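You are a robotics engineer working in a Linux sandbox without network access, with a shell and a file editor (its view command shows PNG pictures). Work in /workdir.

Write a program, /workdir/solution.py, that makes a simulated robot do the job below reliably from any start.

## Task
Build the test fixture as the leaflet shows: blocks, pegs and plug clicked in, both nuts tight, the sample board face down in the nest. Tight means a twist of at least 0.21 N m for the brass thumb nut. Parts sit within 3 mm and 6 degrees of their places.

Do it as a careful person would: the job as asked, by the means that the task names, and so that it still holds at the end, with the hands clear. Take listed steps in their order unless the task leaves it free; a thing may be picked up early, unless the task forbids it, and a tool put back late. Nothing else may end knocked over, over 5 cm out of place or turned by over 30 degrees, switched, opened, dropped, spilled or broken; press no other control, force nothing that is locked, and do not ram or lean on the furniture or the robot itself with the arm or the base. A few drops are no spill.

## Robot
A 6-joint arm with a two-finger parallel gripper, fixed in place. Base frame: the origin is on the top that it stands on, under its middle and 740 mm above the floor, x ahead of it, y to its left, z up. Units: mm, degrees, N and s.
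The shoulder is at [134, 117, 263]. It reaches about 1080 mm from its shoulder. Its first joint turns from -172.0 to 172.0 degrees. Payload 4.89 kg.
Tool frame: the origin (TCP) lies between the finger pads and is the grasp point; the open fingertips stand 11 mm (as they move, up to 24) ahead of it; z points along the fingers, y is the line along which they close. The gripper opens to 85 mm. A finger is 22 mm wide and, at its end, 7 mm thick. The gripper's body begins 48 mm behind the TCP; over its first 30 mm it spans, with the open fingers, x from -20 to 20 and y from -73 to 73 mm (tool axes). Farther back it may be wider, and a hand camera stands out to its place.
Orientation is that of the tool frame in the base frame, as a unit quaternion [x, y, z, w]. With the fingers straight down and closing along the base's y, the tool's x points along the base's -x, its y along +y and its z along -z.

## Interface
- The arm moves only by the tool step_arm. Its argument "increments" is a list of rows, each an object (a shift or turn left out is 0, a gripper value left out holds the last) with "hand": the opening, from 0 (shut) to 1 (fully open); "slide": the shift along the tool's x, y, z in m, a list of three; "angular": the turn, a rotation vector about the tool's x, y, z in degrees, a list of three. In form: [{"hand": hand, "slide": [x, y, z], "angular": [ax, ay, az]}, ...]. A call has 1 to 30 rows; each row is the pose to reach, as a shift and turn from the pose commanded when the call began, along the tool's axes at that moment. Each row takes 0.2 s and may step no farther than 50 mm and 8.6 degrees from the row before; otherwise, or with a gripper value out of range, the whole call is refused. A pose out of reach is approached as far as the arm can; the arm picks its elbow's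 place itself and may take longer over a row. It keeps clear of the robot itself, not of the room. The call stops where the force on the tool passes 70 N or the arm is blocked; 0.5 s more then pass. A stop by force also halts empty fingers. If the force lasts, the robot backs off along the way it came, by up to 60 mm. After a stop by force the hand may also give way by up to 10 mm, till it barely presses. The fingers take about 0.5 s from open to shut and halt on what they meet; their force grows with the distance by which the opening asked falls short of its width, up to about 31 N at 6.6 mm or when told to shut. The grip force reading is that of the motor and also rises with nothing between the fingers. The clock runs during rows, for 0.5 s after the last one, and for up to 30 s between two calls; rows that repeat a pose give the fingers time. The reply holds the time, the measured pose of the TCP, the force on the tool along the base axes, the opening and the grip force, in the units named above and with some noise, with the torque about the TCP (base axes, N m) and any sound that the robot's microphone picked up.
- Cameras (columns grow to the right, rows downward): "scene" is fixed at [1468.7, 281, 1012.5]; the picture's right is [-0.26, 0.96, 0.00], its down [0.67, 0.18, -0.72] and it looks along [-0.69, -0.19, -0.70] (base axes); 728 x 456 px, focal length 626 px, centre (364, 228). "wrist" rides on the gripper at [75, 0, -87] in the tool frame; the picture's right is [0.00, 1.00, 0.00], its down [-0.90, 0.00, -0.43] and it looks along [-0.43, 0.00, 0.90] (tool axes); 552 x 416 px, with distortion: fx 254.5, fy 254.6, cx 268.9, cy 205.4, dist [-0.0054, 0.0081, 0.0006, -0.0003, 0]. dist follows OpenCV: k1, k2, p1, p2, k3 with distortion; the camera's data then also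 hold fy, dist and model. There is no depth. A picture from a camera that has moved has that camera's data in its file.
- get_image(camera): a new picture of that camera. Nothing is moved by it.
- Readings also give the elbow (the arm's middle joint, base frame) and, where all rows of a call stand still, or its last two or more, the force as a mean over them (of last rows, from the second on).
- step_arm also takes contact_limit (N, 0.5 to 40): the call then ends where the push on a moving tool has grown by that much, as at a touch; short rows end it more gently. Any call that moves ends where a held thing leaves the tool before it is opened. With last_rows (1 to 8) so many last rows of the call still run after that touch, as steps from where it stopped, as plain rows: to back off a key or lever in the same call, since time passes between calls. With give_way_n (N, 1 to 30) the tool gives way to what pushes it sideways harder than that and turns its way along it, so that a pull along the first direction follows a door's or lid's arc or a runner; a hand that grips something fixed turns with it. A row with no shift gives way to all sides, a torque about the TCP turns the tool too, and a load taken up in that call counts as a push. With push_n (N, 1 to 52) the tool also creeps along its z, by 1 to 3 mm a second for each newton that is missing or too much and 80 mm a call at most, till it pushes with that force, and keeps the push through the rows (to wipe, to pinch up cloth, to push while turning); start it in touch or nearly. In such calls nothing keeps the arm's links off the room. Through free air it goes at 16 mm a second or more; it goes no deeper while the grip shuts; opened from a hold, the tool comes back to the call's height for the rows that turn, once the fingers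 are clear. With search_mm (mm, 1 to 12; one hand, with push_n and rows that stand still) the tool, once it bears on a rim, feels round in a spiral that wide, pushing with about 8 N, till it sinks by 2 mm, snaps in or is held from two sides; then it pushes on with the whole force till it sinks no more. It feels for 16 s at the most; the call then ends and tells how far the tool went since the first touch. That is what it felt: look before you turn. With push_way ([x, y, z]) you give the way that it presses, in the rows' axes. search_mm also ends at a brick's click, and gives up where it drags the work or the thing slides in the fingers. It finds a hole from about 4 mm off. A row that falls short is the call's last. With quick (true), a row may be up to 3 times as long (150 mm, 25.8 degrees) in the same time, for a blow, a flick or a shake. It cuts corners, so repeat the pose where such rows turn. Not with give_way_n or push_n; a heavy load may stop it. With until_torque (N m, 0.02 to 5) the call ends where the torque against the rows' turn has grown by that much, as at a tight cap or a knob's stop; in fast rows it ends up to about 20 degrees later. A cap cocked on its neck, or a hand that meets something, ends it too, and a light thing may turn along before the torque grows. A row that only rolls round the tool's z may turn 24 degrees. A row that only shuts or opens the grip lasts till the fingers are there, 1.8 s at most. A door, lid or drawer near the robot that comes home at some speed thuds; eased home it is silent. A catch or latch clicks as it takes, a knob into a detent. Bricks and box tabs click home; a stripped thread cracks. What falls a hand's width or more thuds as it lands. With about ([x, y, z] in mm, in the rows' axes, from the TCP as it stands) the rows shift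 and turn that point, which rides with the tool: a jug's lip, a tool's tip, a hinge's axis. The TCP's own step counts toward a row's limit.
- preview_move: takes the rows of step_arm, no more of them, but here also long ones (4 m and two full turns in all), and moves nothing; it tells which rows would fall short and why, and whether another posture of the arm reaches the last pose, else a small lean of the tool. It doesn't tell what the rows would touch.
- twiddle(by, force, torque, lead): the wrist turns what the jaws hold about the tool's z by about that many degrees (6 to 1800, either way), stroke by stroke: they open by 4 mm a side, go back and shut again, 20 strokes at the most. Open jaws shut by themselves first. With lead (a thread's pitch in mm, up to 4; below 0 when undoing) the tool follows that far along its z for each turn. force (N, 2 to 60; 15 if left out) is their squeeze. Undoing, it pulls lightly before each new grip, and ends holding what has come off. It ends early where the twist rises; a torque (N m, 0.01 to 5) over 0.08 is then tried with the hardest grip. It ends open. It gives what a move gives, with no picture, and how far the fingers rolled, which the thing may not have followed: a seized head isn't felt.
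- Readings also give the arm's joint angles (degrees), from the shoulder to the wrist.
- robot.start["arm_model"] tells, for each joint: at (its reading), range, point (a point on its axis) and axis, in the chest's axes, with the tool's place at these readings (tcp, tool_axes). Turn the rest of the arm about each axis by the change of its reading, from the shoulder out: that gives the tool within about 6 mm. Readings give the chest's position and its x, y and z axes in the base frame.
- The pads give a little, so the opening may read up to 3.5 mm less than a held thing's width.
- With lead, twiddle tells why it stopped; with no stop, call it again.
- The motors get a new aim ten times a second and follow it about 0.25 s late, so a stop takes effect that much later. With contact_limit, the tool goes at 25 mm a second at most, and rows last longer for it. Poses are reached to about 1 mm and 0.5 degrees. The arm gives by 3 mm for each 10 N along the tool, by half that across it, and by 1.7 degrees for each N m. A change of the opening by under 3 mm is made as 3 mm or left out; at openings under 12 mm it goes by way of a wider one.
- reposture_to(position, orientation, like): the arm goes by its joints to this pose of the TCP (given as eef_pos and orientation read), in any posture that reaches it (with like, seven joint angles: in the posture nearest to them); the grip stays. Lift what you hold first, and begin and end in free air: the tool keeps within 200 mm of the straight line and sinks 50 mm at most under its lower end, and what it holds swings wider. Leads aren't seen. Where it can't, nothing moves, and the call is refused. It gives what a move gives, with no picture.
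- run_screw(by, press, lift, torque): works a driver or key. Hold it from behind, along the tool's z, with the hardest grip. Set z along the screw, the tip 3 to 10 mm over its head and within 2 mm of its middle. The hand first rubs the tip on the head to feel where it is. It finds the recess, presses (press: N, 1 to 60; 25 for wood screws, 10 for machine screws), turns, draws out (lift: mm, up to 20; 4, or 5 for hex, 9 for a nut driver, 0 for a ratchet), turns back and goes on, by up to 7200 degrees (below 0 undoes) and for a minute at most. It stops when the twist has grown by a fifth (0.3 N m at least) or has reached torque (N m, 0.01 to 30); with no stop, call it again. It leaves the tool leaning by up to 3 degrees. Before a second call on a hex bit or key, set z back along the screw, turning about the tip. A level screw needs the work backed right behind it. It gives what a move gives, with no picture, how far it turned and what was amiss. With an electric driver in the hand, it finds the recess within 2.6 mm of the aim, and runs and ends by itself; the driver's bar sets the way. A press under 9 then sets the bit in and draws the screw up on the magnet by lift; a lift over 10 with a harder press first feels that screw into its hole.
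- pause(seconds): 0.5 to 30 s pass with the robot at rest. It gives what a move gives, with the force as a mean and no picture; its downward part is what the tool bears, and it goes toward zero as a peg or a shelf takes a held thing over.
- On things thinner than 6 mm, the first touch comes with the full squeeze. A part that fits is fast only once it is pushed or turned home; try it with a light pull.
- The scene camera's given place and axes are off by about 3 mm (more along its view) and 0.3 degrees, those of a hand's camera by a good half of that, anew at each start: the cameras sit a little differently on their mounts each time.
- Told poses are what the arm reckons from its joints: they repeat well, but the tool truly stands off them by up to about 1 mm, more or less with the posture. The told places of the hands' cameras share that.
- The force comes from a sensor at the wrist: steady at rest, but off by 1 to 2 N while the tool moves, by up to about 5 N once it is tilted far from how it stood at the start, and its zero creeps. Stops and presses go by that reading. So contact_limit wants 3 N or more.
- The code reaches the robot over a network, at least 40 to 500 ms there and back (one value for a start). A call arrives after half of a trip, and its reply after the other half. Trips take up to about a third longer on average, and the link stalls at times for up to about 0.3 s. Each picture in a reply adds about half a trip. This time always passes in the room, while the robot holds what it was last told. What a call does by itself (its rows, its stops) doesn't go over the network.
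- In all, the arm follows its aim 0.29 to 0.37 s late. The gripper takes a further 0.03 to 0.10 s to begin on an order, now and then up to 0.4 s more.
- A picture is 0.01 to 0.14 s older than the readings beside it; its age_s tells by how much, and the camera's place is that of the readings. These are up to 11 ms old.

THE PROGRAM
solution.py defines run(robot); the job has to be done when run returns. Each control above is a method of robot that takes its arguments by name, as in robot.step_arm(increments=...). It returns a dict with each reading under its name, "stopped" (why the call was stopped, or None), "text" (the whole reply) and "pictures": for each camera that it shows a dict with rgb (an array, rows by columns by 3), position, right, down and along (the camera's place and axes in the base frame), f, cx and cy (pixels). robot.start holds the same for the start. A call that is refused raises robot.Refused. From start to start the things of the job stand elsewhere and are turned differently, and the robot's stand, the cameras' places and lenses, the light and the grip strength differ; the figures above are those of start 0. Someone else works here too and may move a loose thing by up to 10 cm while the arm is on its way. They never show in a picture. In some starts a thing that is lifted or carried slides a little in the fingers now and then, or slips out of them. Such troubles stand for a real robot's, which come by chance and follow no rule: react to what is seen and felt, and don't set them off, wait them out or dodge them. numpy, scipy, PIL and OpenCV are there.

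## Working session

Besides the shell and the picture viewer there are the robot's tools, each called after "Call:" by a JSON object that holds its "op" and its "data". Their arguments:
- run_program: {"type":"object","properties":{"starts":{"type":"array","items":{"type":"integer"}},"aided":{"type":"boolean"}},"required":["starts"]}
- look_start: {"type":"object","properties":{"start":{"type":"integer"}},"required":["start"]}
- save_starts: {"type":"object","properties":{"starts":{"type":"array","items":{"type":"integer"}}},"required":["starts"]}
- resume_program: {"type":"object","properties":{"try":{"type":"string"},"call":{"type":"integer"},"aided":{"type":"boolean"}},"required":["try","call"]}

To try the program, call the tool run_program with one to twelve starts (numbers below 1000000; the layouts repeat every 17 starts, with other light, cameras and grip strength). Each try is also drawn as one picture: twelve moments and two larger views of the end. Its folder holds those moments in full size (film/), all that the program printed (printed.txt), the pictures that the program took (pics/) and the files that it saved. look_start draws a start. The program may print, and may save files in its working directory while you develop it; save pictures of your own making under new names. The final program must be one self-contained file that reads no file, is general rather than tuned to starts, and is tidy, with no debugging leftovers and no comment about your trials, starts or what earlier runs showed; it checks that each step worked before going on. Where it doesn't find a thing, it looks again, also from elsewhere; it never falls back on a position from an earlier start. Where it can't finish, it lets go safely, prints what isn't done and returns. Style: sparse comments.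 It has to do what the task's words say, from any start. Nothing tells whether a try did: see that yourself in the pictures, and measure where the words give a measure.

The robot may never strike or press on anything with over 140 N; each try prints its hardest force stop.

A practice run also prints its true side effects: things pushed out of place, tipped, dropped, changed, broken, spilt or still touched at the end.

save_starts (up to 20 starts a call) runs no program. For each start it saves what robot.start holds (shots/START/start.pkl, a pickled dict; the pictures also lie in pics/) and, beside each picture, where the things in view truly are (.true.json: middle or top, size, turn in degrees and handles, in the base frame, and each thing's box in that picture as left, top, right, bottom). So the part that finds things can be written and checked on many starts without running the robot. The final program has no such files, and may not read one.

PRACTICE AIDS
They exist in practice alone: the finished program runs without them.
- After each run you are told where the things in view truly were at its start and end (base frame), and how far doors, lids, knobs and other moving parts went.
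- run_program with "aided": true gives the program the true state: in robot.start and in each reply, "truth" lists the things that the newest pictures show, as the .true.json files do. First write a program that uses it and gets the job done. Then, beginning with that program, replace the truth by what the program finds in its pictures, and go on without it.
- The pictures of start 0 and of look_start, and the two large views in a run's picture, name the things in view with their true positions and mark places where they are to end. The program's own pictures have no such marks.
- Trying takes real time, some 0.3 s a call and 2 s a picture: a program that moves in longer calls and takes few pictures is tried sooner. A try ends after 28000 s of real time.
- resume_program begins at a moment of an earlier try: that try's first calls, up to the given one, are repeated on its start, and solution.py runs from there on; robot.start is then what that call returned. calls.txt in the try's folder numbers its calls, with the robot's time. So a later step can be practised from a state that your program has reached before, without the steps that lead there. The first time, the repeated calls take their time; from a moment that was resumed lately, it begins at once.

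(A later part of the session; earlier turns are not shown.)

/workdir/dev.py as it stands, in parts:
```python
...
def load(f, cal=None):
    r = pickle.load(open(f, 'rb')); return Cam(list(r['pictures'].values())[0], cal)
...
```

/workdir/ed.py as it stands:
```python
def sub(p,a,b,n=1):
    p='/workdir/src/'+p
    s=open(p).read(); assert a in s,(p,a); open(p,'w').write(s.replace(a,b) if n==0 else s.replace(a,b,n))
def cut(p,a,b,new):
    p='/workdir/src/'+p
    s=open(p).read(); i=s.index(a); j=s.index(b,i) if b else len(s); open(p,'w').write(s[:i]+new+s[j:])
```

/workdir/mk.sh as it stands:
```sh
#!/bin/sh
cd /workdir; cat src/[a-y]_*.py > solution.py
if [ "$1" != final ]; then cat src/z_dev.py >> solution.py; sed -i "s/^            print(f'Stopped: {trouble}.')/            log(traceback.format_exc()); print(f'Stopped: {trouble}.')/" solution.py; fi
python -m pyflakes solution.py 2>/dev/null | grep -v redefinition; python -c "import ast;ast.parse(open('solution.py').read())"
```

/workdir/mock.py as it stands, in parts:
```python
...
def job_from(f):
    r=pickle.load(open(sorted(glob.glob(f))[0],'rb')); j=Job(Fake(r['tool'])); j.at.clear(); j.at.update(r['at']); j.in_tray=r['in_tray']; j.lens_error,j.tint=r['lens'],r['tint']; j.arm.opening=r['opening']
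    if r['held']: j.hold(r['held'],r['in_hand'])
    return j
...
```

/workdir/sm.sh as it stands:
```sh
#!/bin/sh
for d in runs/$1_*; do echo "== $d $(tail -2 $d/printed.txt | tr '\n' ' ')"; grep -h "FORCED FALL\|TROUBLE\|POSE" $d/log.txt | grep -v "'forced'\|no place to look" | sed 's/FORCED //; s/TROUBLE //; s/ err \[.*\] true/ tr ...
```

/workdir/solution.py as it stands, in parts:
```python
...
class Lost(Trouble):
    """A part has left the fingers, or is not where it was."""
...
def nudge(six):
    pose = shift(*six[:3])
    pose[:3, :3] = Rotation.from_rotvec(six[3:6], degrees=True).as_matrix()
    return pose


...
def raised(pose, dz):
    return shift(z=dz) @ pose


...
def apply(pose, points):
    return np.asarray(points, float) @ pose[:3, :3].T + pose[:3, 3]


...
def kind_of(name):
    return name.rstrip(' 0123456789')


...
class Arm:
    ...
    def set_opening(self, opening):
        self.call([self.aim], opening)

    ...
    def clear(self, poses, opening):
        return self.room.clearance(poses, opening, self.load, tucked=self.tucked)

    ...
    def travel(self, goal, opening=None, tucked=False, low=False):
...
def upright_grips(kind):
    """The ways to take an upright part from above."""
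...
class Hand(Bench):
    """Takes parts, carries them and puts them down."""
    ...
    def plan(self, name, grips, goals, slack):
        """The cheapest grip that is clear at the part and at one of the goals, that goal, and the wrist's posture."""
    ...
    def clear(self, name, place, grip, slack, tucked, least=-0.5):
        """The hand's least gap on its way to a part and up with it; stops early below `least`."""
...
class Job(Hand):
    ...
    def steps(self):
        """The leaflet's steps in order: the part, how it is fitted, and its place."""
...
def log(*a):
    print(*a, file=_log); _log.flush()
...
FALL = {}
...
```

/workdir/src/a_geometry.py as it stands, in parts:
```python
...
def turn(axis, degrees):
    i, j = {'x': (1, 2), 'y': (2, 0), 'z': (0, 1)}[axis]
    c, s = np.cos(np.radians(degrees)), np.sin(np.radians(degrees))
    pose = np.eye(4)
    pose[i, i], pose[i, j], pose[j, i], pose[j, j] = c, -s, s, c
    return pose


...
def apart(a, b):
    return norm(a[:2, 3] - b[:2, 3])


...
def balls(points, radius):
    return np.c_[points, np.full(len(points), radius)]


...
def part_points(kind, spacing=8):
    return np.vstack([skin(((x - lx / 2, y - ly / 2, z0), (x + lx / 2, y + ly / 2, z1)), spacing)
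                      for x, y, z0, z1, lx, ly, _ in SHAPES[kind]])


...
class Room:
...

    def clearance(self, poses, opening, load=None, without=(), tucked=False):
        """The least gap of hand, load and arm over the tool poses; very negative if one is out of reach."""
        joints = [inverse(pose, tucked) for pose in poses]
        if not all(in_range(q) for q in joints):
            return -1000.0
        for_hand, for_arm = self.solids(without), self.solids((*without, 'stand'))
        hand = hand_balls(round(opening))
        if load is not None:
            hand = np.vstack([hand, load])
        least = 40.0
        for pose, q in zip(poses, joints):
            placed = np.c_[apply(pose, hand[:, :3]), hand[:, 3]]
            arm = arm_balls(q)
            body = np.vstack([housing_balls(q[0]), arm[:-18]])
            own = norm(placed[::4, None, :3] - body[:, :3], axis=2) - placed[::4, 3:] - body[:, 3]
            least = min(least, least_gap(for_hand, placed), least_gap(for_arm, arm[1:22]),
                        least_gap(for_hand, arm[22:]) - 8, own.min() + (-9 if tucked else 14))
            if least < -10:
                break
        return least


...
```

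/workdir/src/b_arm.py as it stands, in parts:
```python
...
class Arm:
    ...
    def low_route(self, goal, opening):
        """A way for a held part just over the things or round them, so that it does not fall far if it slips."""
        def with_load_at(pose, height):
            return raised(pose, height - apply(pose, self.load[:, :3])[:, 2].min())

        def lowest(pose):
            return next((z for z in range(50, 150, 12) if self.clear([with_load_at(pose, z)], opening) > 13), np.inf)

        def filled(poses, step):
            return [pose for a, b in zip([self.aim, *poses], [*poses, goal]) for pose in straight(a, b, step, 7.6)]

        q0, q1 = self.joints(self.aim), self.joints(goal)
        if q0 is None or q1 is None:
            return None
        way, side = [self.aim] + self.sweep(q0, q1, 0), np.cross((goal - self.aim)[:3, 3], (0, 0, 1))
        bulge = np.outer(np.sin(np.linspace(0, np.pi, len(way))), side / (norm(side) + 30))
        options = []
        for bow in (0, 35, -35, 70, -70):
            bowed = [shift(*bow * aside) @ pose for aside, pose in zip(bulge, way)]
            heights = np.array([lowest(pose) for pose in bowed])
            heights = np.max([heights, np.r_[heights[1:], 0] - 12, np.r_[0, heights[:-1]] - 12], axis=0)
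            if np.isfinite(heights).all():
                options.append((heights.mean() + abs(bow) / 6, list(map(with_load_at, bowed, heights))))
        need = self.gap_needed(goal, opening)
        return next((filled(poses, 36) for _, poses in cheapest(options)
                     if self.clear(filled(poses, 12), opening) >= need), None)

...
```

```bash
cd /workdir; cat > src/ex16.py <<'E'

_carry2 = Hand.carry
def _window_carry(self, *a):
    if not hasattr(self, 'rng4'): self.rng4 = np.random.default_rng(int(abs(self.robot.start['pictures']['scene']['position'][2] * 1000))); self.fell = []
    if kind_of(self.held) == 'peg' and self.held not in self.fell:
        self.fell.append(self.held); log('FORCED FALL', self.held)
        p = apply(self.at['plate'], (self.rng4.uniform(-26, 5), self.rng4.uniform(-22, 22), 0))
        to = raised(a[0] @ inv(self.in_hand), 32); to[:2, 3] = p[:2]
        to = to @ nudge([0, 0, 0, *self.rng4.uniform(-6, 6, 2), self.rng4.uniform(-30, 30)])
        while self.arm.clear([to], 14) < 13: to = raised(to, 4)
        self.arm.travel(to, low=True); self.arm.set_opening(self.arm.opening + 5); raise Lost('forced')
    return _carry2(self, *a)
Hand.carry = _window_carry
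E
./mk.sh; cat src/ex16.py >> solution.py; grep -c . solution.py; sed -n 3p mk.sh
```

```text
1753
if [ "$1" != final ]; then cat src/z_dev.py >> solution.py; sed -i "s/^            print(f'Stopped: {trouble}.')/            log(traceback.format_exc()); print(f'Stopped: {trouble}.')/" solution.py; fi
```

Call:
{"op": "run_program", "data": {"starts": [137,138,139,140,144,147], "aided": true}}

```text
start 137: the program ran to its end; ended at 992 s after 374 calls; force stops 0; side effects: none; picture: runs/058_start137/film.png
truly, at the start (base frame, mm): nest plate middle [286.0, -156.0, 16.0], turned 87.0 degrees; green spring middle [441.0, -330.0, 19.0], turned 92.0 degrees; green spring middle [440.0, -290.0, 19.0], turned 92.0 degrees; green spring middle [439.0, -250.0, 19.0], turned 92.0 degrees; green spring middle [438.0, -210.0, 19.0], turned 92.0 degrees; sample board middle [262.0, -733.0, 19.0], turned 4.0 degrees; red probe block middle [390.0, -760.0, 23.0], turned 113.0 degrees; yellow probe block middle [360.0, -690.0, 23.0], turned 113.0 degrees; blue probe block middle [420.0, -830.0, 23.0], turned 113.0 degrees; coil coupler middle [405.0, -795.0, 19.0], turned 113.0 degrees; brass thumb nut middle [486.0, -161.0, 21.0], turned 92.0 degrees; brass thumb nut middle [436.0, -163.0, 21.0], turned 92.0 degrees; white guide peg middle [491.0, -328.0, 18.0], turned 92.0 degrees; white guide peg middle [490.0, -288.0, 18.0], turned 92.0 degrees; white guide peg middle [489.0, -248.0, 18.0], turned 92.0 degrees; white guide peg middle [488.0, -208.0, 18.0], turned 92.0 degrees
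truly, at the end (base frame, mm): nest plate middle [320.0, -481.0, 72.0], turned 90.0 degrees; green spring middle [371.0, -400.0, 45.0], turned 60.0 degrees; green spring middle [270.0, -399.0, 45.0], turned 87.0 degrees; sample board middle [463.0, -516.0, 5.0], turned -31.0 degrees; red probe block middle [320.0, -509.0, 43.0], turned 91.0 degrees; yellow probe block middle [320.0, -492.0, 43.0], turned 90.0 degrees; blue probe block middle [320.0, -475.0, 43.0], turned 90.0 degrees; brass thumb nut middle [370.0, -560.0, 73.0], turned 7.0 degrees; brass thumb nut middle [270.0, -400.0, 73.0], turned 6.0 degrees; white guide peg middle [305.0, -484.0, 62.0], turned -93.0 degrees; white guide peg middle [490.0, -288.0, 18.0], turned 92.0 degrees; white guide peg middle [489.0, -248.0, 18.0], turned 92.0 degrees; white guide peg middle [488.0, -208.0, 18.0], turned 92.0 degrees; coding plug middle [375.0, -725.0, 27.0], turned 113.0 degrees; leaflet middle [86.0, -538.0, 133.0], turned 97.0 degrees; spring holder middle [464.0, -244.0, 7.0], turned 92.0 degrees
Stopped: the peg 1 could not be fitted.
Not fitted: plug, peg 1, peg 2, peg 3, peg 4, board

start 138: the simulator could not run this start; take another

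start 139: the program ran to its end; ended at 1078 s after 428 calls; force stops 0; side effects: none; picture: runs/058_start139/film.png
truly, at the start (base frame, mm): nest plate middle [621.0, 417.0, 16.0], turned 65.0 degrees; green spring middle [715.0, 164.0, 19.0], turned 61.0 degrees; green spring middle [734.0, 199.0, 19.0], turned 61.0 degrees; green spring middle [754.0, 234.0, 19.0], turned 61.0 degrees; green spring middle [773.0, 269.0, 19.0], turned 61.0 degrees; sample board middle [271.0, -117.0, 19.0], turned -23.0 degrees; red probe block middle [363.0, -210.0, 23.0], turned 46.0 degrees; yellow probe block middle [416.0, -156.0, 23.0], turned 46.0 degrees; blue probe block middle [310.0, -265.0, 23.0], turned 46.0 degrees; coil coupler middle [337.0, -238.0, 19.0], turned 46.0 degrees; brass thumb nut middle [840.0, 285.0, 21.0], turned 61.0 degrees; brass thumb nut middle [796.0, 310.0, 21.0], turned 61.0 degrees; white guide peg middle [758.0, 140.0, 18.0], turned 61.0 degrees; white guide peg middle [778.0, 175.0, 18.0], turned 61.0 degrees; white guide peg middle [797.0, 210.0, 18.0], turned 61.0 degrees; white guide peg middle [817.0, 244.0, 18.0], turned 61.0 degrees
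truly, at the end (base frame, mm): nest plate middle [453.0, 70.0, 72.0], turned 45.0 degrees; green spring middle [432.0, -21.0, 45.0], turned 45.0 degrees; green spring middle [361.0, 50.0, 45.0], turned 45.0 degrees; green spring middle [545.0, 92.0, 45.0], turned 45.0 degrees; green spring middle [474.0, 163.0, 45.0], turned 45.0 degrees; sample board middle [554.0, -10.0, 5.0], turned 165.0 degrees; red probe block middle [432.0, 50.0, 43.0], turned 45.0 degrees; yellow probe block middle [444.0, 62.0, 43.0], turned 45.0 degrees; blue probe block middle [456.0, 74.0, 43.0], turned 45.0 degrees; brass thumb nut middle [431.0, -21.0, 73.0], turned 17.0 degrees; brass thumb nut middle [474.0, 163.0, 73.0], turned 18.0 degrees; white guide peg middle [428.0, 67.0, 63.0], turned 44.0 degrees; white guide peg middle [778.0, 175.0, 18.0], turned 61.0 degrees; white guide peg middle [797.0, 210.0, 18.0], turned 61.0 degrees; white guide peg middle [817.0, 244.0, 18.0], turned 61.0 degrees; coding plug middle [390.0, -183.0, 27.0], turned 46.0 degrees
Stopped: the peg 1 could not be fitted.
Not fitted: plug, peg 1, peg 2, peg 3, peg 4, board

start 140: the program ran to its end; ended at 1211 s after 457 calls; force stops 0; side effects: none; picture: runs/058_start140/film.png
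truly, at the start (base frame, mm): nest plate middle [668.0, 387.0, 16.0], turned 20.0 degrees; green spring middle [734.0, 172.0, 19.0], turned 46.0 degrees; green spring middle [761.0, 201.0, 19.0], turned 46.0 degrees; green spring middle [789.0, 230.0, 19.0], turned 46.0 degrees; green spring middle [817.0, 259.0, 19.0], turned 46.0 degrees; sample board middle [253.0, -132.0, 19.0], turned -77.0 degrees; red probe block middle [353.0, -232.0, 23.0], turned 34.0 degrees; yellow probe block middle [416.0, -190.0, 23.0], turned 34.0 degrees; blue probe block middle [290.0, -275.0, 23.0], turned 34.0 degrees; coil coupler middle [322.0, -254.0, 19.0], turned 34.0 degrees; brass thumb nut middle [885.0, 258.0, 21.0], turned 46.0 degrees; brass thumb nut middle [849.0, 293.0, 21.0], turned 46.0 degrees; white guide peg middle [770.0, 137.0, 18.0], turned 46.0 degrees; white guide peg middle [798.0, 166.0, 18.0], turned 46.0 degrees; white guide peg middle [825.0, 195.0, 18.0], turned 46.0 degrees; white guide peg middle [853.0, 224.0, 18.0], turned 46.0 degrees
truly, at the end (base frame, mm): nest plate middle [453.0, 70.0, 72.0], turned 45.0 degrees; green spring middle [361.0, 50.0, 45.0], turned 45.0 degrees; green spring middle [544.0, 92.0, 45.0], turned 45.0 degrees; green spring middle [474.0, 163.0, 45.0], turned 50.0 degrees; sample board middle [553.0, -12.0, 5.0], turned 164.0 degrees; red probe block middle [432.0, 50.0, 43.0], turned 45.0 degrees; yellow probe block middle [443.0, 61.0, 43.0], turned 45.0 degrees; blue probe block middle [457.0, 76.0, 44.0], turned 45.0 degrees; brass thumb nut middle [431.0, -21.0, 73.0], turned 16.0 degrees; brass thumb nut middle [474.0, 163.0, 73.0], turned 17.0 degrees; white guide peg middle [406.0, 74.0, 71.0],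 turned 135.0 degrees; white guide peg middle [445.0, 74.0, 61.0], turned -165.0 degrees; white guide peg middle [825.0, 195.0, 18.0], turned 46.0 degrees; white guide peg middle [853.0, 224.0, 18.0], turned 46.0 degrees; coding plug middle [385.0, -211.0, 27.0], turned 34.0 degrees; leaflet middle [271.0, 264.0, 133.0], turned 63.0 degrees
Stopped: the peg 2 could not be fitted.
Not fitted: plug, peg 2, peg 3, peg 4, board

start 144: the program ran to its end; ended at 1644 s after 594 calls; force stops 0; side effects: none; picture: runs/058_start144/film.png
truly, at the start (base frame, mm): nest plate middle [259.0, -206.0, 16.0], turned 99.0 degrees; green spring middle [425.0, -308.0, 19.0], turned 94.0 degrees; green spring middle [423.0, -268.0, 19.0], turned 94.0 degrees; green spring middle [420.0, -229.0, 19.0], turned 94.0 degrees; green spring middle [417.0, -189.0, 19.0], turned 94.0 degrees; sample board middle [157.0, -648.0, 19.0], turned -7.0 degrees; red probe block middle [367.0, -779.0, 23.0], turned 90.0 degrees; yellow probe block middle [367.0, -703.0, 23.0], turned 90.0 degrees; blue probe block middle [367.0, -855.0, 23.0], turned 90.0 degrees; coil coupler middle [367.0, -817.0, 19.0], turned 90.0 degrees; brass thumb nut middle [463.0, -138.0, 21.0], turned 94.0 degrees; brass thumb nut middle [414.0, -142.0, 21.0], turned 94.0 degrees; white guide peg middle [475.0, -305.0, 18.0], turned 94.0 degrees; white guide peg middle [473.0, -265.0, 18.0], turned 94.0 degrees; white guide peg middle [470.0, -225.0, 18.0], turned 94.0 degrees; white guide peg middle [467.0, -185.0, 18.0], turned 94.0 degrees
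truly, at the end (base frame, mm): nest plate middle [320.0, -480.0, 72.0], turned 90.0 degrees; green spring middle [371.0, -560.0, 45.0], turned 99.0 degrees; green spring middle [370.0, -400.0, 45.0], turned 86.0 degrees; sample board middle [464.0, -459.0, 5.0], turned -30.0 degrees; red probe block middle [320.0, -509.0, 43.0], turned 90.0 degrees; yellow probe block middle [320.0, -492.0, 43.0], turned 90.0 degrees; blue probe block middle [320.0, -475.0, 43.0], turned 90.0 degrees; brass thumb nut middle [370.0, -560.0, 73.0], turned 19.0 degrees; brass thumb nut middle [270.0, -400.0, 73.0], turned 60.0 degrees; white guide peg middle [285.0, -510.0, 71.0], turned 1.0 degrees; white guide peg middle [341.0, -497.0, 65.0], turned 0.0 degrees; white guide peg middle [470.0, -225.0, 18.0], turned 94.0 degrees; white guide peg middle [467.0, -185.0, 18.0], turned 94.0 degrees; coding plug middle [367.0, -741.0, 27.0], turned 90.0 degrees; sample rest middle [157.0, -648.0, 7.0], turned 83.0 degrees; leaflet middle [4.0, -494.0, 133.0], turned 88.0 degrees
Stopped: the peg 2 could not be fitted.
Not fitted: plug, peg 2, peg 3, peg 4, board

start 147: the simulator could not run this start; take another
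```

```bash
cd /workdir; cp final_056.py solution.py; ls runs | grep 058; for s in 138 147; do tail -3 runs/058_start$s/log.txt 2>/dev/null | cut -c1-160; done; ./sm.sh 058 100 | sed "s/Cramped ('no room to take the [a-z]* *[0-9]*',) plan<fetch<regrasp|//g; s/Cramped ('no room to take the [a-z]* *[0-9]*',) regrasp|/C|/g" | cut -c1-900
```

```text
058_start137
058_start138
058_start139
058_start140
058_start144
058_start147
325 t766 order<grasp<take<fetch 3  [752.5, 151.8, 40.1] F [0.1, 0.3, -0.3] tq [-0.03, 0.0, 0.0] o 14.0 g 29.2 
326 t768 order<fetch<click_in 7  [752.4, 151.8, 85.5] F [-0.3, -0.3, -1.1] tq [0.03, -0.02, -0.02] o 14.0 g 29.1 
FORCED FALL peg 1
438 t1071 order<grasp<take<fetch 3  [485.4, -253.1, 40.3] F [0.0, -0.2, 0.9] tq [0.02, 0.02, 0.04] o 14.0 g 41.0 
439 t1074 order<fetch<click_in 7  [485.8, -253.5, 84.9] F [-0.4, 0.2, 0.1] tq [-0.05, -0.04, 0.03] o 14.0 g 41.6 
FORCED FALL peg 3
== runs/058_start137 Stopped: the peg 1 could not be fitted. Not fitted: plug, peg 1, peg 2, peg 3, peg 4, board 
Lost ('the nut 2 was not gripped',) take<fetch<screw_on|POSE nut 3 q3.09 [ 481. -163.   20.] tilt 0 true tilt 0|FALL peg 1|POSE peg 3 q1.94 [ 305. -483.   64.] tilt 95 true tilt 96|C|C|POSE peg 3 q1.76 [ 305. -482.   64.] tilt 98 true tilt 96|C|C|POSE peg 3 q1.77 [ 305. -483.   64.] tilt 97 true tilt 96|C|C|POSE peg 3 q1.78 [ 305. -483.   64.] tilt 97 true tilt 96|C|C|POSE peg 3 q1.77 [ 305. -482.   64.] tilt 98 true tilt 96|Lost ('the peg 1 was not gripped',) take<fetch<regrasp|POSE peg 3 q1.87 [ 304. -484.   63.] tilt 87 true tilt 88|C|C|POSE peg 3 q1.86 [ 304. -483.   63.] tilt 86 true tilt 88|C|Trouble ('the peg 1 could not be fitted',) |
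== runs/058_start138 
Lost ('it left the fingers',) fetch|POSE plate 3 q2.60 [621. 415.  16.] tilt 0 true tilt 0|FALL peg 1|
== runs/058_start139 Stopped: the peg 1 could not be fitted. Not fitted: plug, peg 1, peg 2, peg 3, peg 4, board 
FALL peg 1|POSE peg 3 q1.45 [429.  67.  64.] tilt 60 true tilt 74|C|C|POSE peg 3 q1.46 [429.  67.  64.] tilt 60 true tilt 74|C|C|POSE peg 3 q1.41 [429.  67.  64.] tilt 60 true tilt 74|C|C|POSE peg 3 q1.44 [429.  67.  64.] tilt 60 true tilt 74|C|C|POSE peg 3 q1.43 [430.  67.  65.] tilt 59 true tilt 74|C|C|POSE peg 3 q1.37 [429.  68.  65.] tilt 59 true tilt 74|POSE peg 3 q0.86 [421.  44.  28.] tilt 89 true tilt 74|POSE peg 3 q-0.91 [548.  93.  37.] tilt 178 true tilt 74|POSE peg 3 q0.72 [425.  72.  71.] tilt 151 true tilt 74|POSE peg 3 q1.41 [429.  67.  64.] tilt 58 true tilt 74|C|C|Trouble ('the peg 1 could not be fitted',) |
== runs/058_start140 Stopped: the peg 2 could not be fitted. Not fitted: plug, peg 2, peg 3, peg 4, board 
Lost ('it left the fingers',) flip_board|POSE board 3 q1.68 [502.  23.  39.] tilt 0 true tilt 0|FALL peg 1|POSE peg 3 q2.28 [482.  72.  73.] tilt 90 true tilt 90|POSE peg 3 q1.98 [648.  71.  12.] tilt 0 true tilt 0|FALL peg 2|POSE peg 3 q1.71 [448.  69.  65.] tilt 93 true tilt 108|Lost ('the peg 2 was not gripped',) take<fetch<regrasp|POSE peg 3 q1.55 [445.  75.  62.] tilt 61 true tilt 73|C|C|POSE peg 3 q1.51 [445.  75.  62.] tilt 60 true tilt 73|C|C|POSE peg 3 q1.51 [445.  75.  62.] tilt 60 true tilt 73|C|C|POSE peg 3 q1.53 [445.  75.  62.] tilt 60 true tilt 73|C|C|POSE peg 3 q1.50 [445.  76.  62.] tilt 60 true tilt 73|C|C|POSE peg 3 q1.46 [445.  76.  62.] tilt 60 true tilt 73|C|Trouble ('the peg 2 could not be fitted',) |
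== runs/058_start144 Stopped: the peg 2 could not be fitted. Not fitted: plug, peg 2, peg 3, peg 4, board 
Lost ('it left the fingers',) travel<carry<_window_carry<lower|POSE spring 3 q2.36 [ 328. -424.   42.] tilt 90 true tilt 90|POSE spring 3 q2.64 [ 435. -373.    8.] tilt 90 true tilt 90|POSE spring 3 q2.70 [ 238. -764.    8.] tilt 90 true tilt 90|POSE spring 3 q2.53 [ 462. -614.    8.] tilt 90 true tilt 90|POSE spring 3 q2.63 [ 261. -793.    8.] tilt 90 true tilt 90|Trouble ('no free way',) travel<look<look_round<locate|POSE spring 3 q2.71 [ 461. -674.   11.] tilt 0 true tilt 179|Lost ('it left the fingers',) fetch<screw_on|POSE nut 3 q2.72 [ 464. -144.   20.] tilt 0 true tilt 0|FALL peg 1|POSE peg 3 q1.11 [ 320. -498.   71.] tilt 63 true tilt 80|POSE peg 3 q1.05 [ 326. -516.   51.] tilt 124 true tilt 80|POSE peg 3 q-0.73 [ 410. -474.    7.] tilt 176 true tilt 80|POSE peg 3 q-0.02 [ 376. -552.   71.] tilt 176 true tilt 80|POSE peg 3 q1.18 [ 319. -499.   73.] tilt 47 true tilt 80|POSE peg 
== runs/058_start147 
FALL peg 1|POSE peg 3 q1.75 [ 332. -496.   66.] tilt 131 true tilt 130|POSE peg 3 q1.95 [ 461. -642.    7.] tilt 90 true tilt 90|POSE peg 3 q2.01 [ 337. -222.   12.] tilt 0 true tilt 0|FALL peg 2|POSE peg 3 q1.61 [ 327. -487.   65.] tilt 122 true tilt 123|POSE peg 3 q1.80 [ 460. -732.   12.] tilt 180 true tilt 180|POSE peg 3 q1.84 [ 338. -221.    7.] tilt 90 true tilt 90|POSE peg 3 q2.14 [ 461. -643.   12.] tilt 0 true tilt 0|FALL peg 3|
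```

```bash
cd /workdir; python - <<'E'
from ed import *
sub('a_geometry.py','''    def clearance(self, poses''','''    def over_window(self, poses):
        """How many of the poses lie over the plate's window, out of which a fallen part is hard to get."""
        if 'plate' not in self.at:
            return 0
        local = apply(inv(self.at['plate']), [pose[:3, 3] for pose in poses])
        return (np.abs(local[:, :2] - (-11.5, 0)) < (30, 35)).all(axis=1).sum()

    def clearance(self, poses''')
sub('b_arm.py','for bow in (0, 35, -35, 70, -70):','for bow in (0, 35, -35, 70, -70, 105, -105):')
sub('b_arm.py','''                options.append((heights.mean() + abs(bow) / 6, list(map(with_load_at, bowed, heights))))
''','''                poses = list(map(with_load_at, bowed, heights))
                options.append((heights.mean() + abs(bow) / 6 + 8 * self.room.over_window(filled(poses, 12)), poses))
''')
E
./mk.sh; cat > t39.py <<'E'
from mock import *
import time
for d in ('056_start236','056_start239','056_start242','056_start246'):
    fs=sorted(glob.glob(f'runs/{d}/*_fetch_.pkl'))
    for f in fs[-6:]:
        j=job_from(f); r=pickle.load(open(f,'rb'))
        loose=[(apart(j.at[n],r['tool']),n) for n in j.at if n.startswith(('peg','plug','board'))]; name=min(loose)[1]
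        if not name.startswith('peg'): continue
        place=[s for s in j.steps() if s[0]==name][0][2]
        t0=time.time()
        g,goal,tk=j.plan(name,upright_grips('peg'),[place@turn('z',y) for y in range(0,360,90)],10)
        j.arm.aim=j.arm.pose=raised(j.at.pop(name)@g.tool,45); j.arm.load=balls(apply(inv(g.tool),part_points('peg')),0)
        w=j.arm.low_route(raised(goal@g.tool,30),14)
        print(d[4:],name,'%.1fs'%(time.time()-t0), None if w is None else (len(w), apply(inv(j.at['plate']),[p[:3,3] for p in w[-6:]]).round().astype(int).tolist()), 'min y', apply(inv(j.at['base']),[p[:3,3] for p in w])[:,1].min().round())
E
timeout 400 python t39.py; cp final_056.py solution.py
```

```text
start236 peg 1 7.6s (29, [[30, 33, 64], [15, 35, 64], [1, 37, 64], [-14, 39, 64], [-29, 40, 64], [-29, 40, 66]]) min y -170.0
start236 peg 2 3.6s (11, [[59, -111, 40], [46, -102, 52], [20, -83, 64], [-5, -63, 64], [-29, -41, 64], [-29, -41, 66]]) min y -170.0
start236 peg 3 3.1s (15, [[110, -26, 52], [91, -14, 64], [71, -3, 76], [50, 8, 88], [29, 19, 76], [29, 19, 66]]) min y -168.0
start236 peg 4 2.5s (17, [[92, -83, 52], [76, -72, 64], [61, -60, 64], [46, -49, 64], [31, -36, 76], [31, -36, 66]]) min y -167.0
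start239 peg 1 5.3s (17, [[60, 19, 88], [39, 26, 76], [17, 31, 64], [-6, 36, 64], [-30, 40, 64], [-30, 40, 66]]) min y -171.0
start239 peg 2 3.3s (12, [[52, -110, 28], [30, -94, 52], [9, -78, 64], [-11, -60, 64], [-30, -41, 64], [-30, -41, 66]]) min y -174.0
start239 peg 3 3.0s (17, [[73, -44, 76], [61, -29, 88], [50, -14, 88], [40, 2, 88], [30, 18, 76], [30, 18, 66]]) min y -169.0
start239 peg 4 1.6s (11, [[130, -115, 28], [103, -98, 40], [78, -79, 52], [53, -59, 64], [30, -37, 76], [30, -37, 66]]) min y -167.0
start242 peg 1 6.0s (29, [[40, 31, 76], [23, 33, 64], [5, 36, 64], [-12, 38, 64], [-29, 40, 64], [-29, 40, 66]]) min y -183.0
start242 peg 2 3.0s (16, [[55, -107, 40], [42, -99, 52], [17, -81, 64], [-6, -62, 64], [-29, -41, 64], [-29, -41, 66]]) min y -182.0
start242 peg 3 2.7s (17, [[119, -55, 52], [97, -38, 64], [74, -20, 76], [52, -1, 88], [29, 18, 76], [29, 18, 66]]) min y -178.0
start242 peg 4 2.2s (17, [[128, -106, 40], [103, -90, 52], [79, -74, 64], [55, -56, 64], [31, -37, 76], [31, -37, 66]]) min y -177.0
start246 peg 1 10.4s (32, [[18, 34, 64], [7, 36, 64], [-6, 37, 64], [-18, 39, 64], [-30, 40, 64], [-30, 40, 66]]) min y -160.0
start246 peg 2 3.8s (13, [[51, -98, 40], [39, -91, 52], [16, -76, 64], [-7, -59, 64], [-29, -41, 64], [-29, -41, 66]]) min y -157.0
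start246 peg 3 5.2s (17, [[94, -22, 64], [78, -12, 76], [61, -2, 88], [45, 8, 88], [29, 19, 76], [29, 19, 66]]) min y -152.0
start246 peg 4 3.5s (15, [[107, -90, 52], [87, -78, 64], [68, -65, 64], [49, -51, 64], [31, -36, 76], [31, -36, 66]]) min y -148.0
```

```bash
cd /workdir; ./mk.sh final; cp solution.py final_059.py; awk 'length>120' solution.py | wc -l; wc -l solution.py; grep -n "#" solution.py | grep -v "# ---" | cut -c1-150; grep -n "open(\|pickle\|truth\|print(" solution.py
```

```text
0
1929 solution.py
534:# hue from, hue to, saturation from, saturation to, least brightness (the table has 1)
836:# a part's colour, and the radius and heights of a core that shows it
909:# the colour of each prism in a part's shape; the row of pins has none, one sees through it
997:                # only faces that look up are brighter than the table
1355:# width across the jaws, and height of the fingertips over the part's seat
1698:            # a weak grip rides over the nut's facets; the peaks of the twist then tell how tight it is
1926:            print(f'Stopped: {trouble}.')
1929:    print('Not fitted: ' + ', '.join(missing) if missing else 'The fixture is built.')
```

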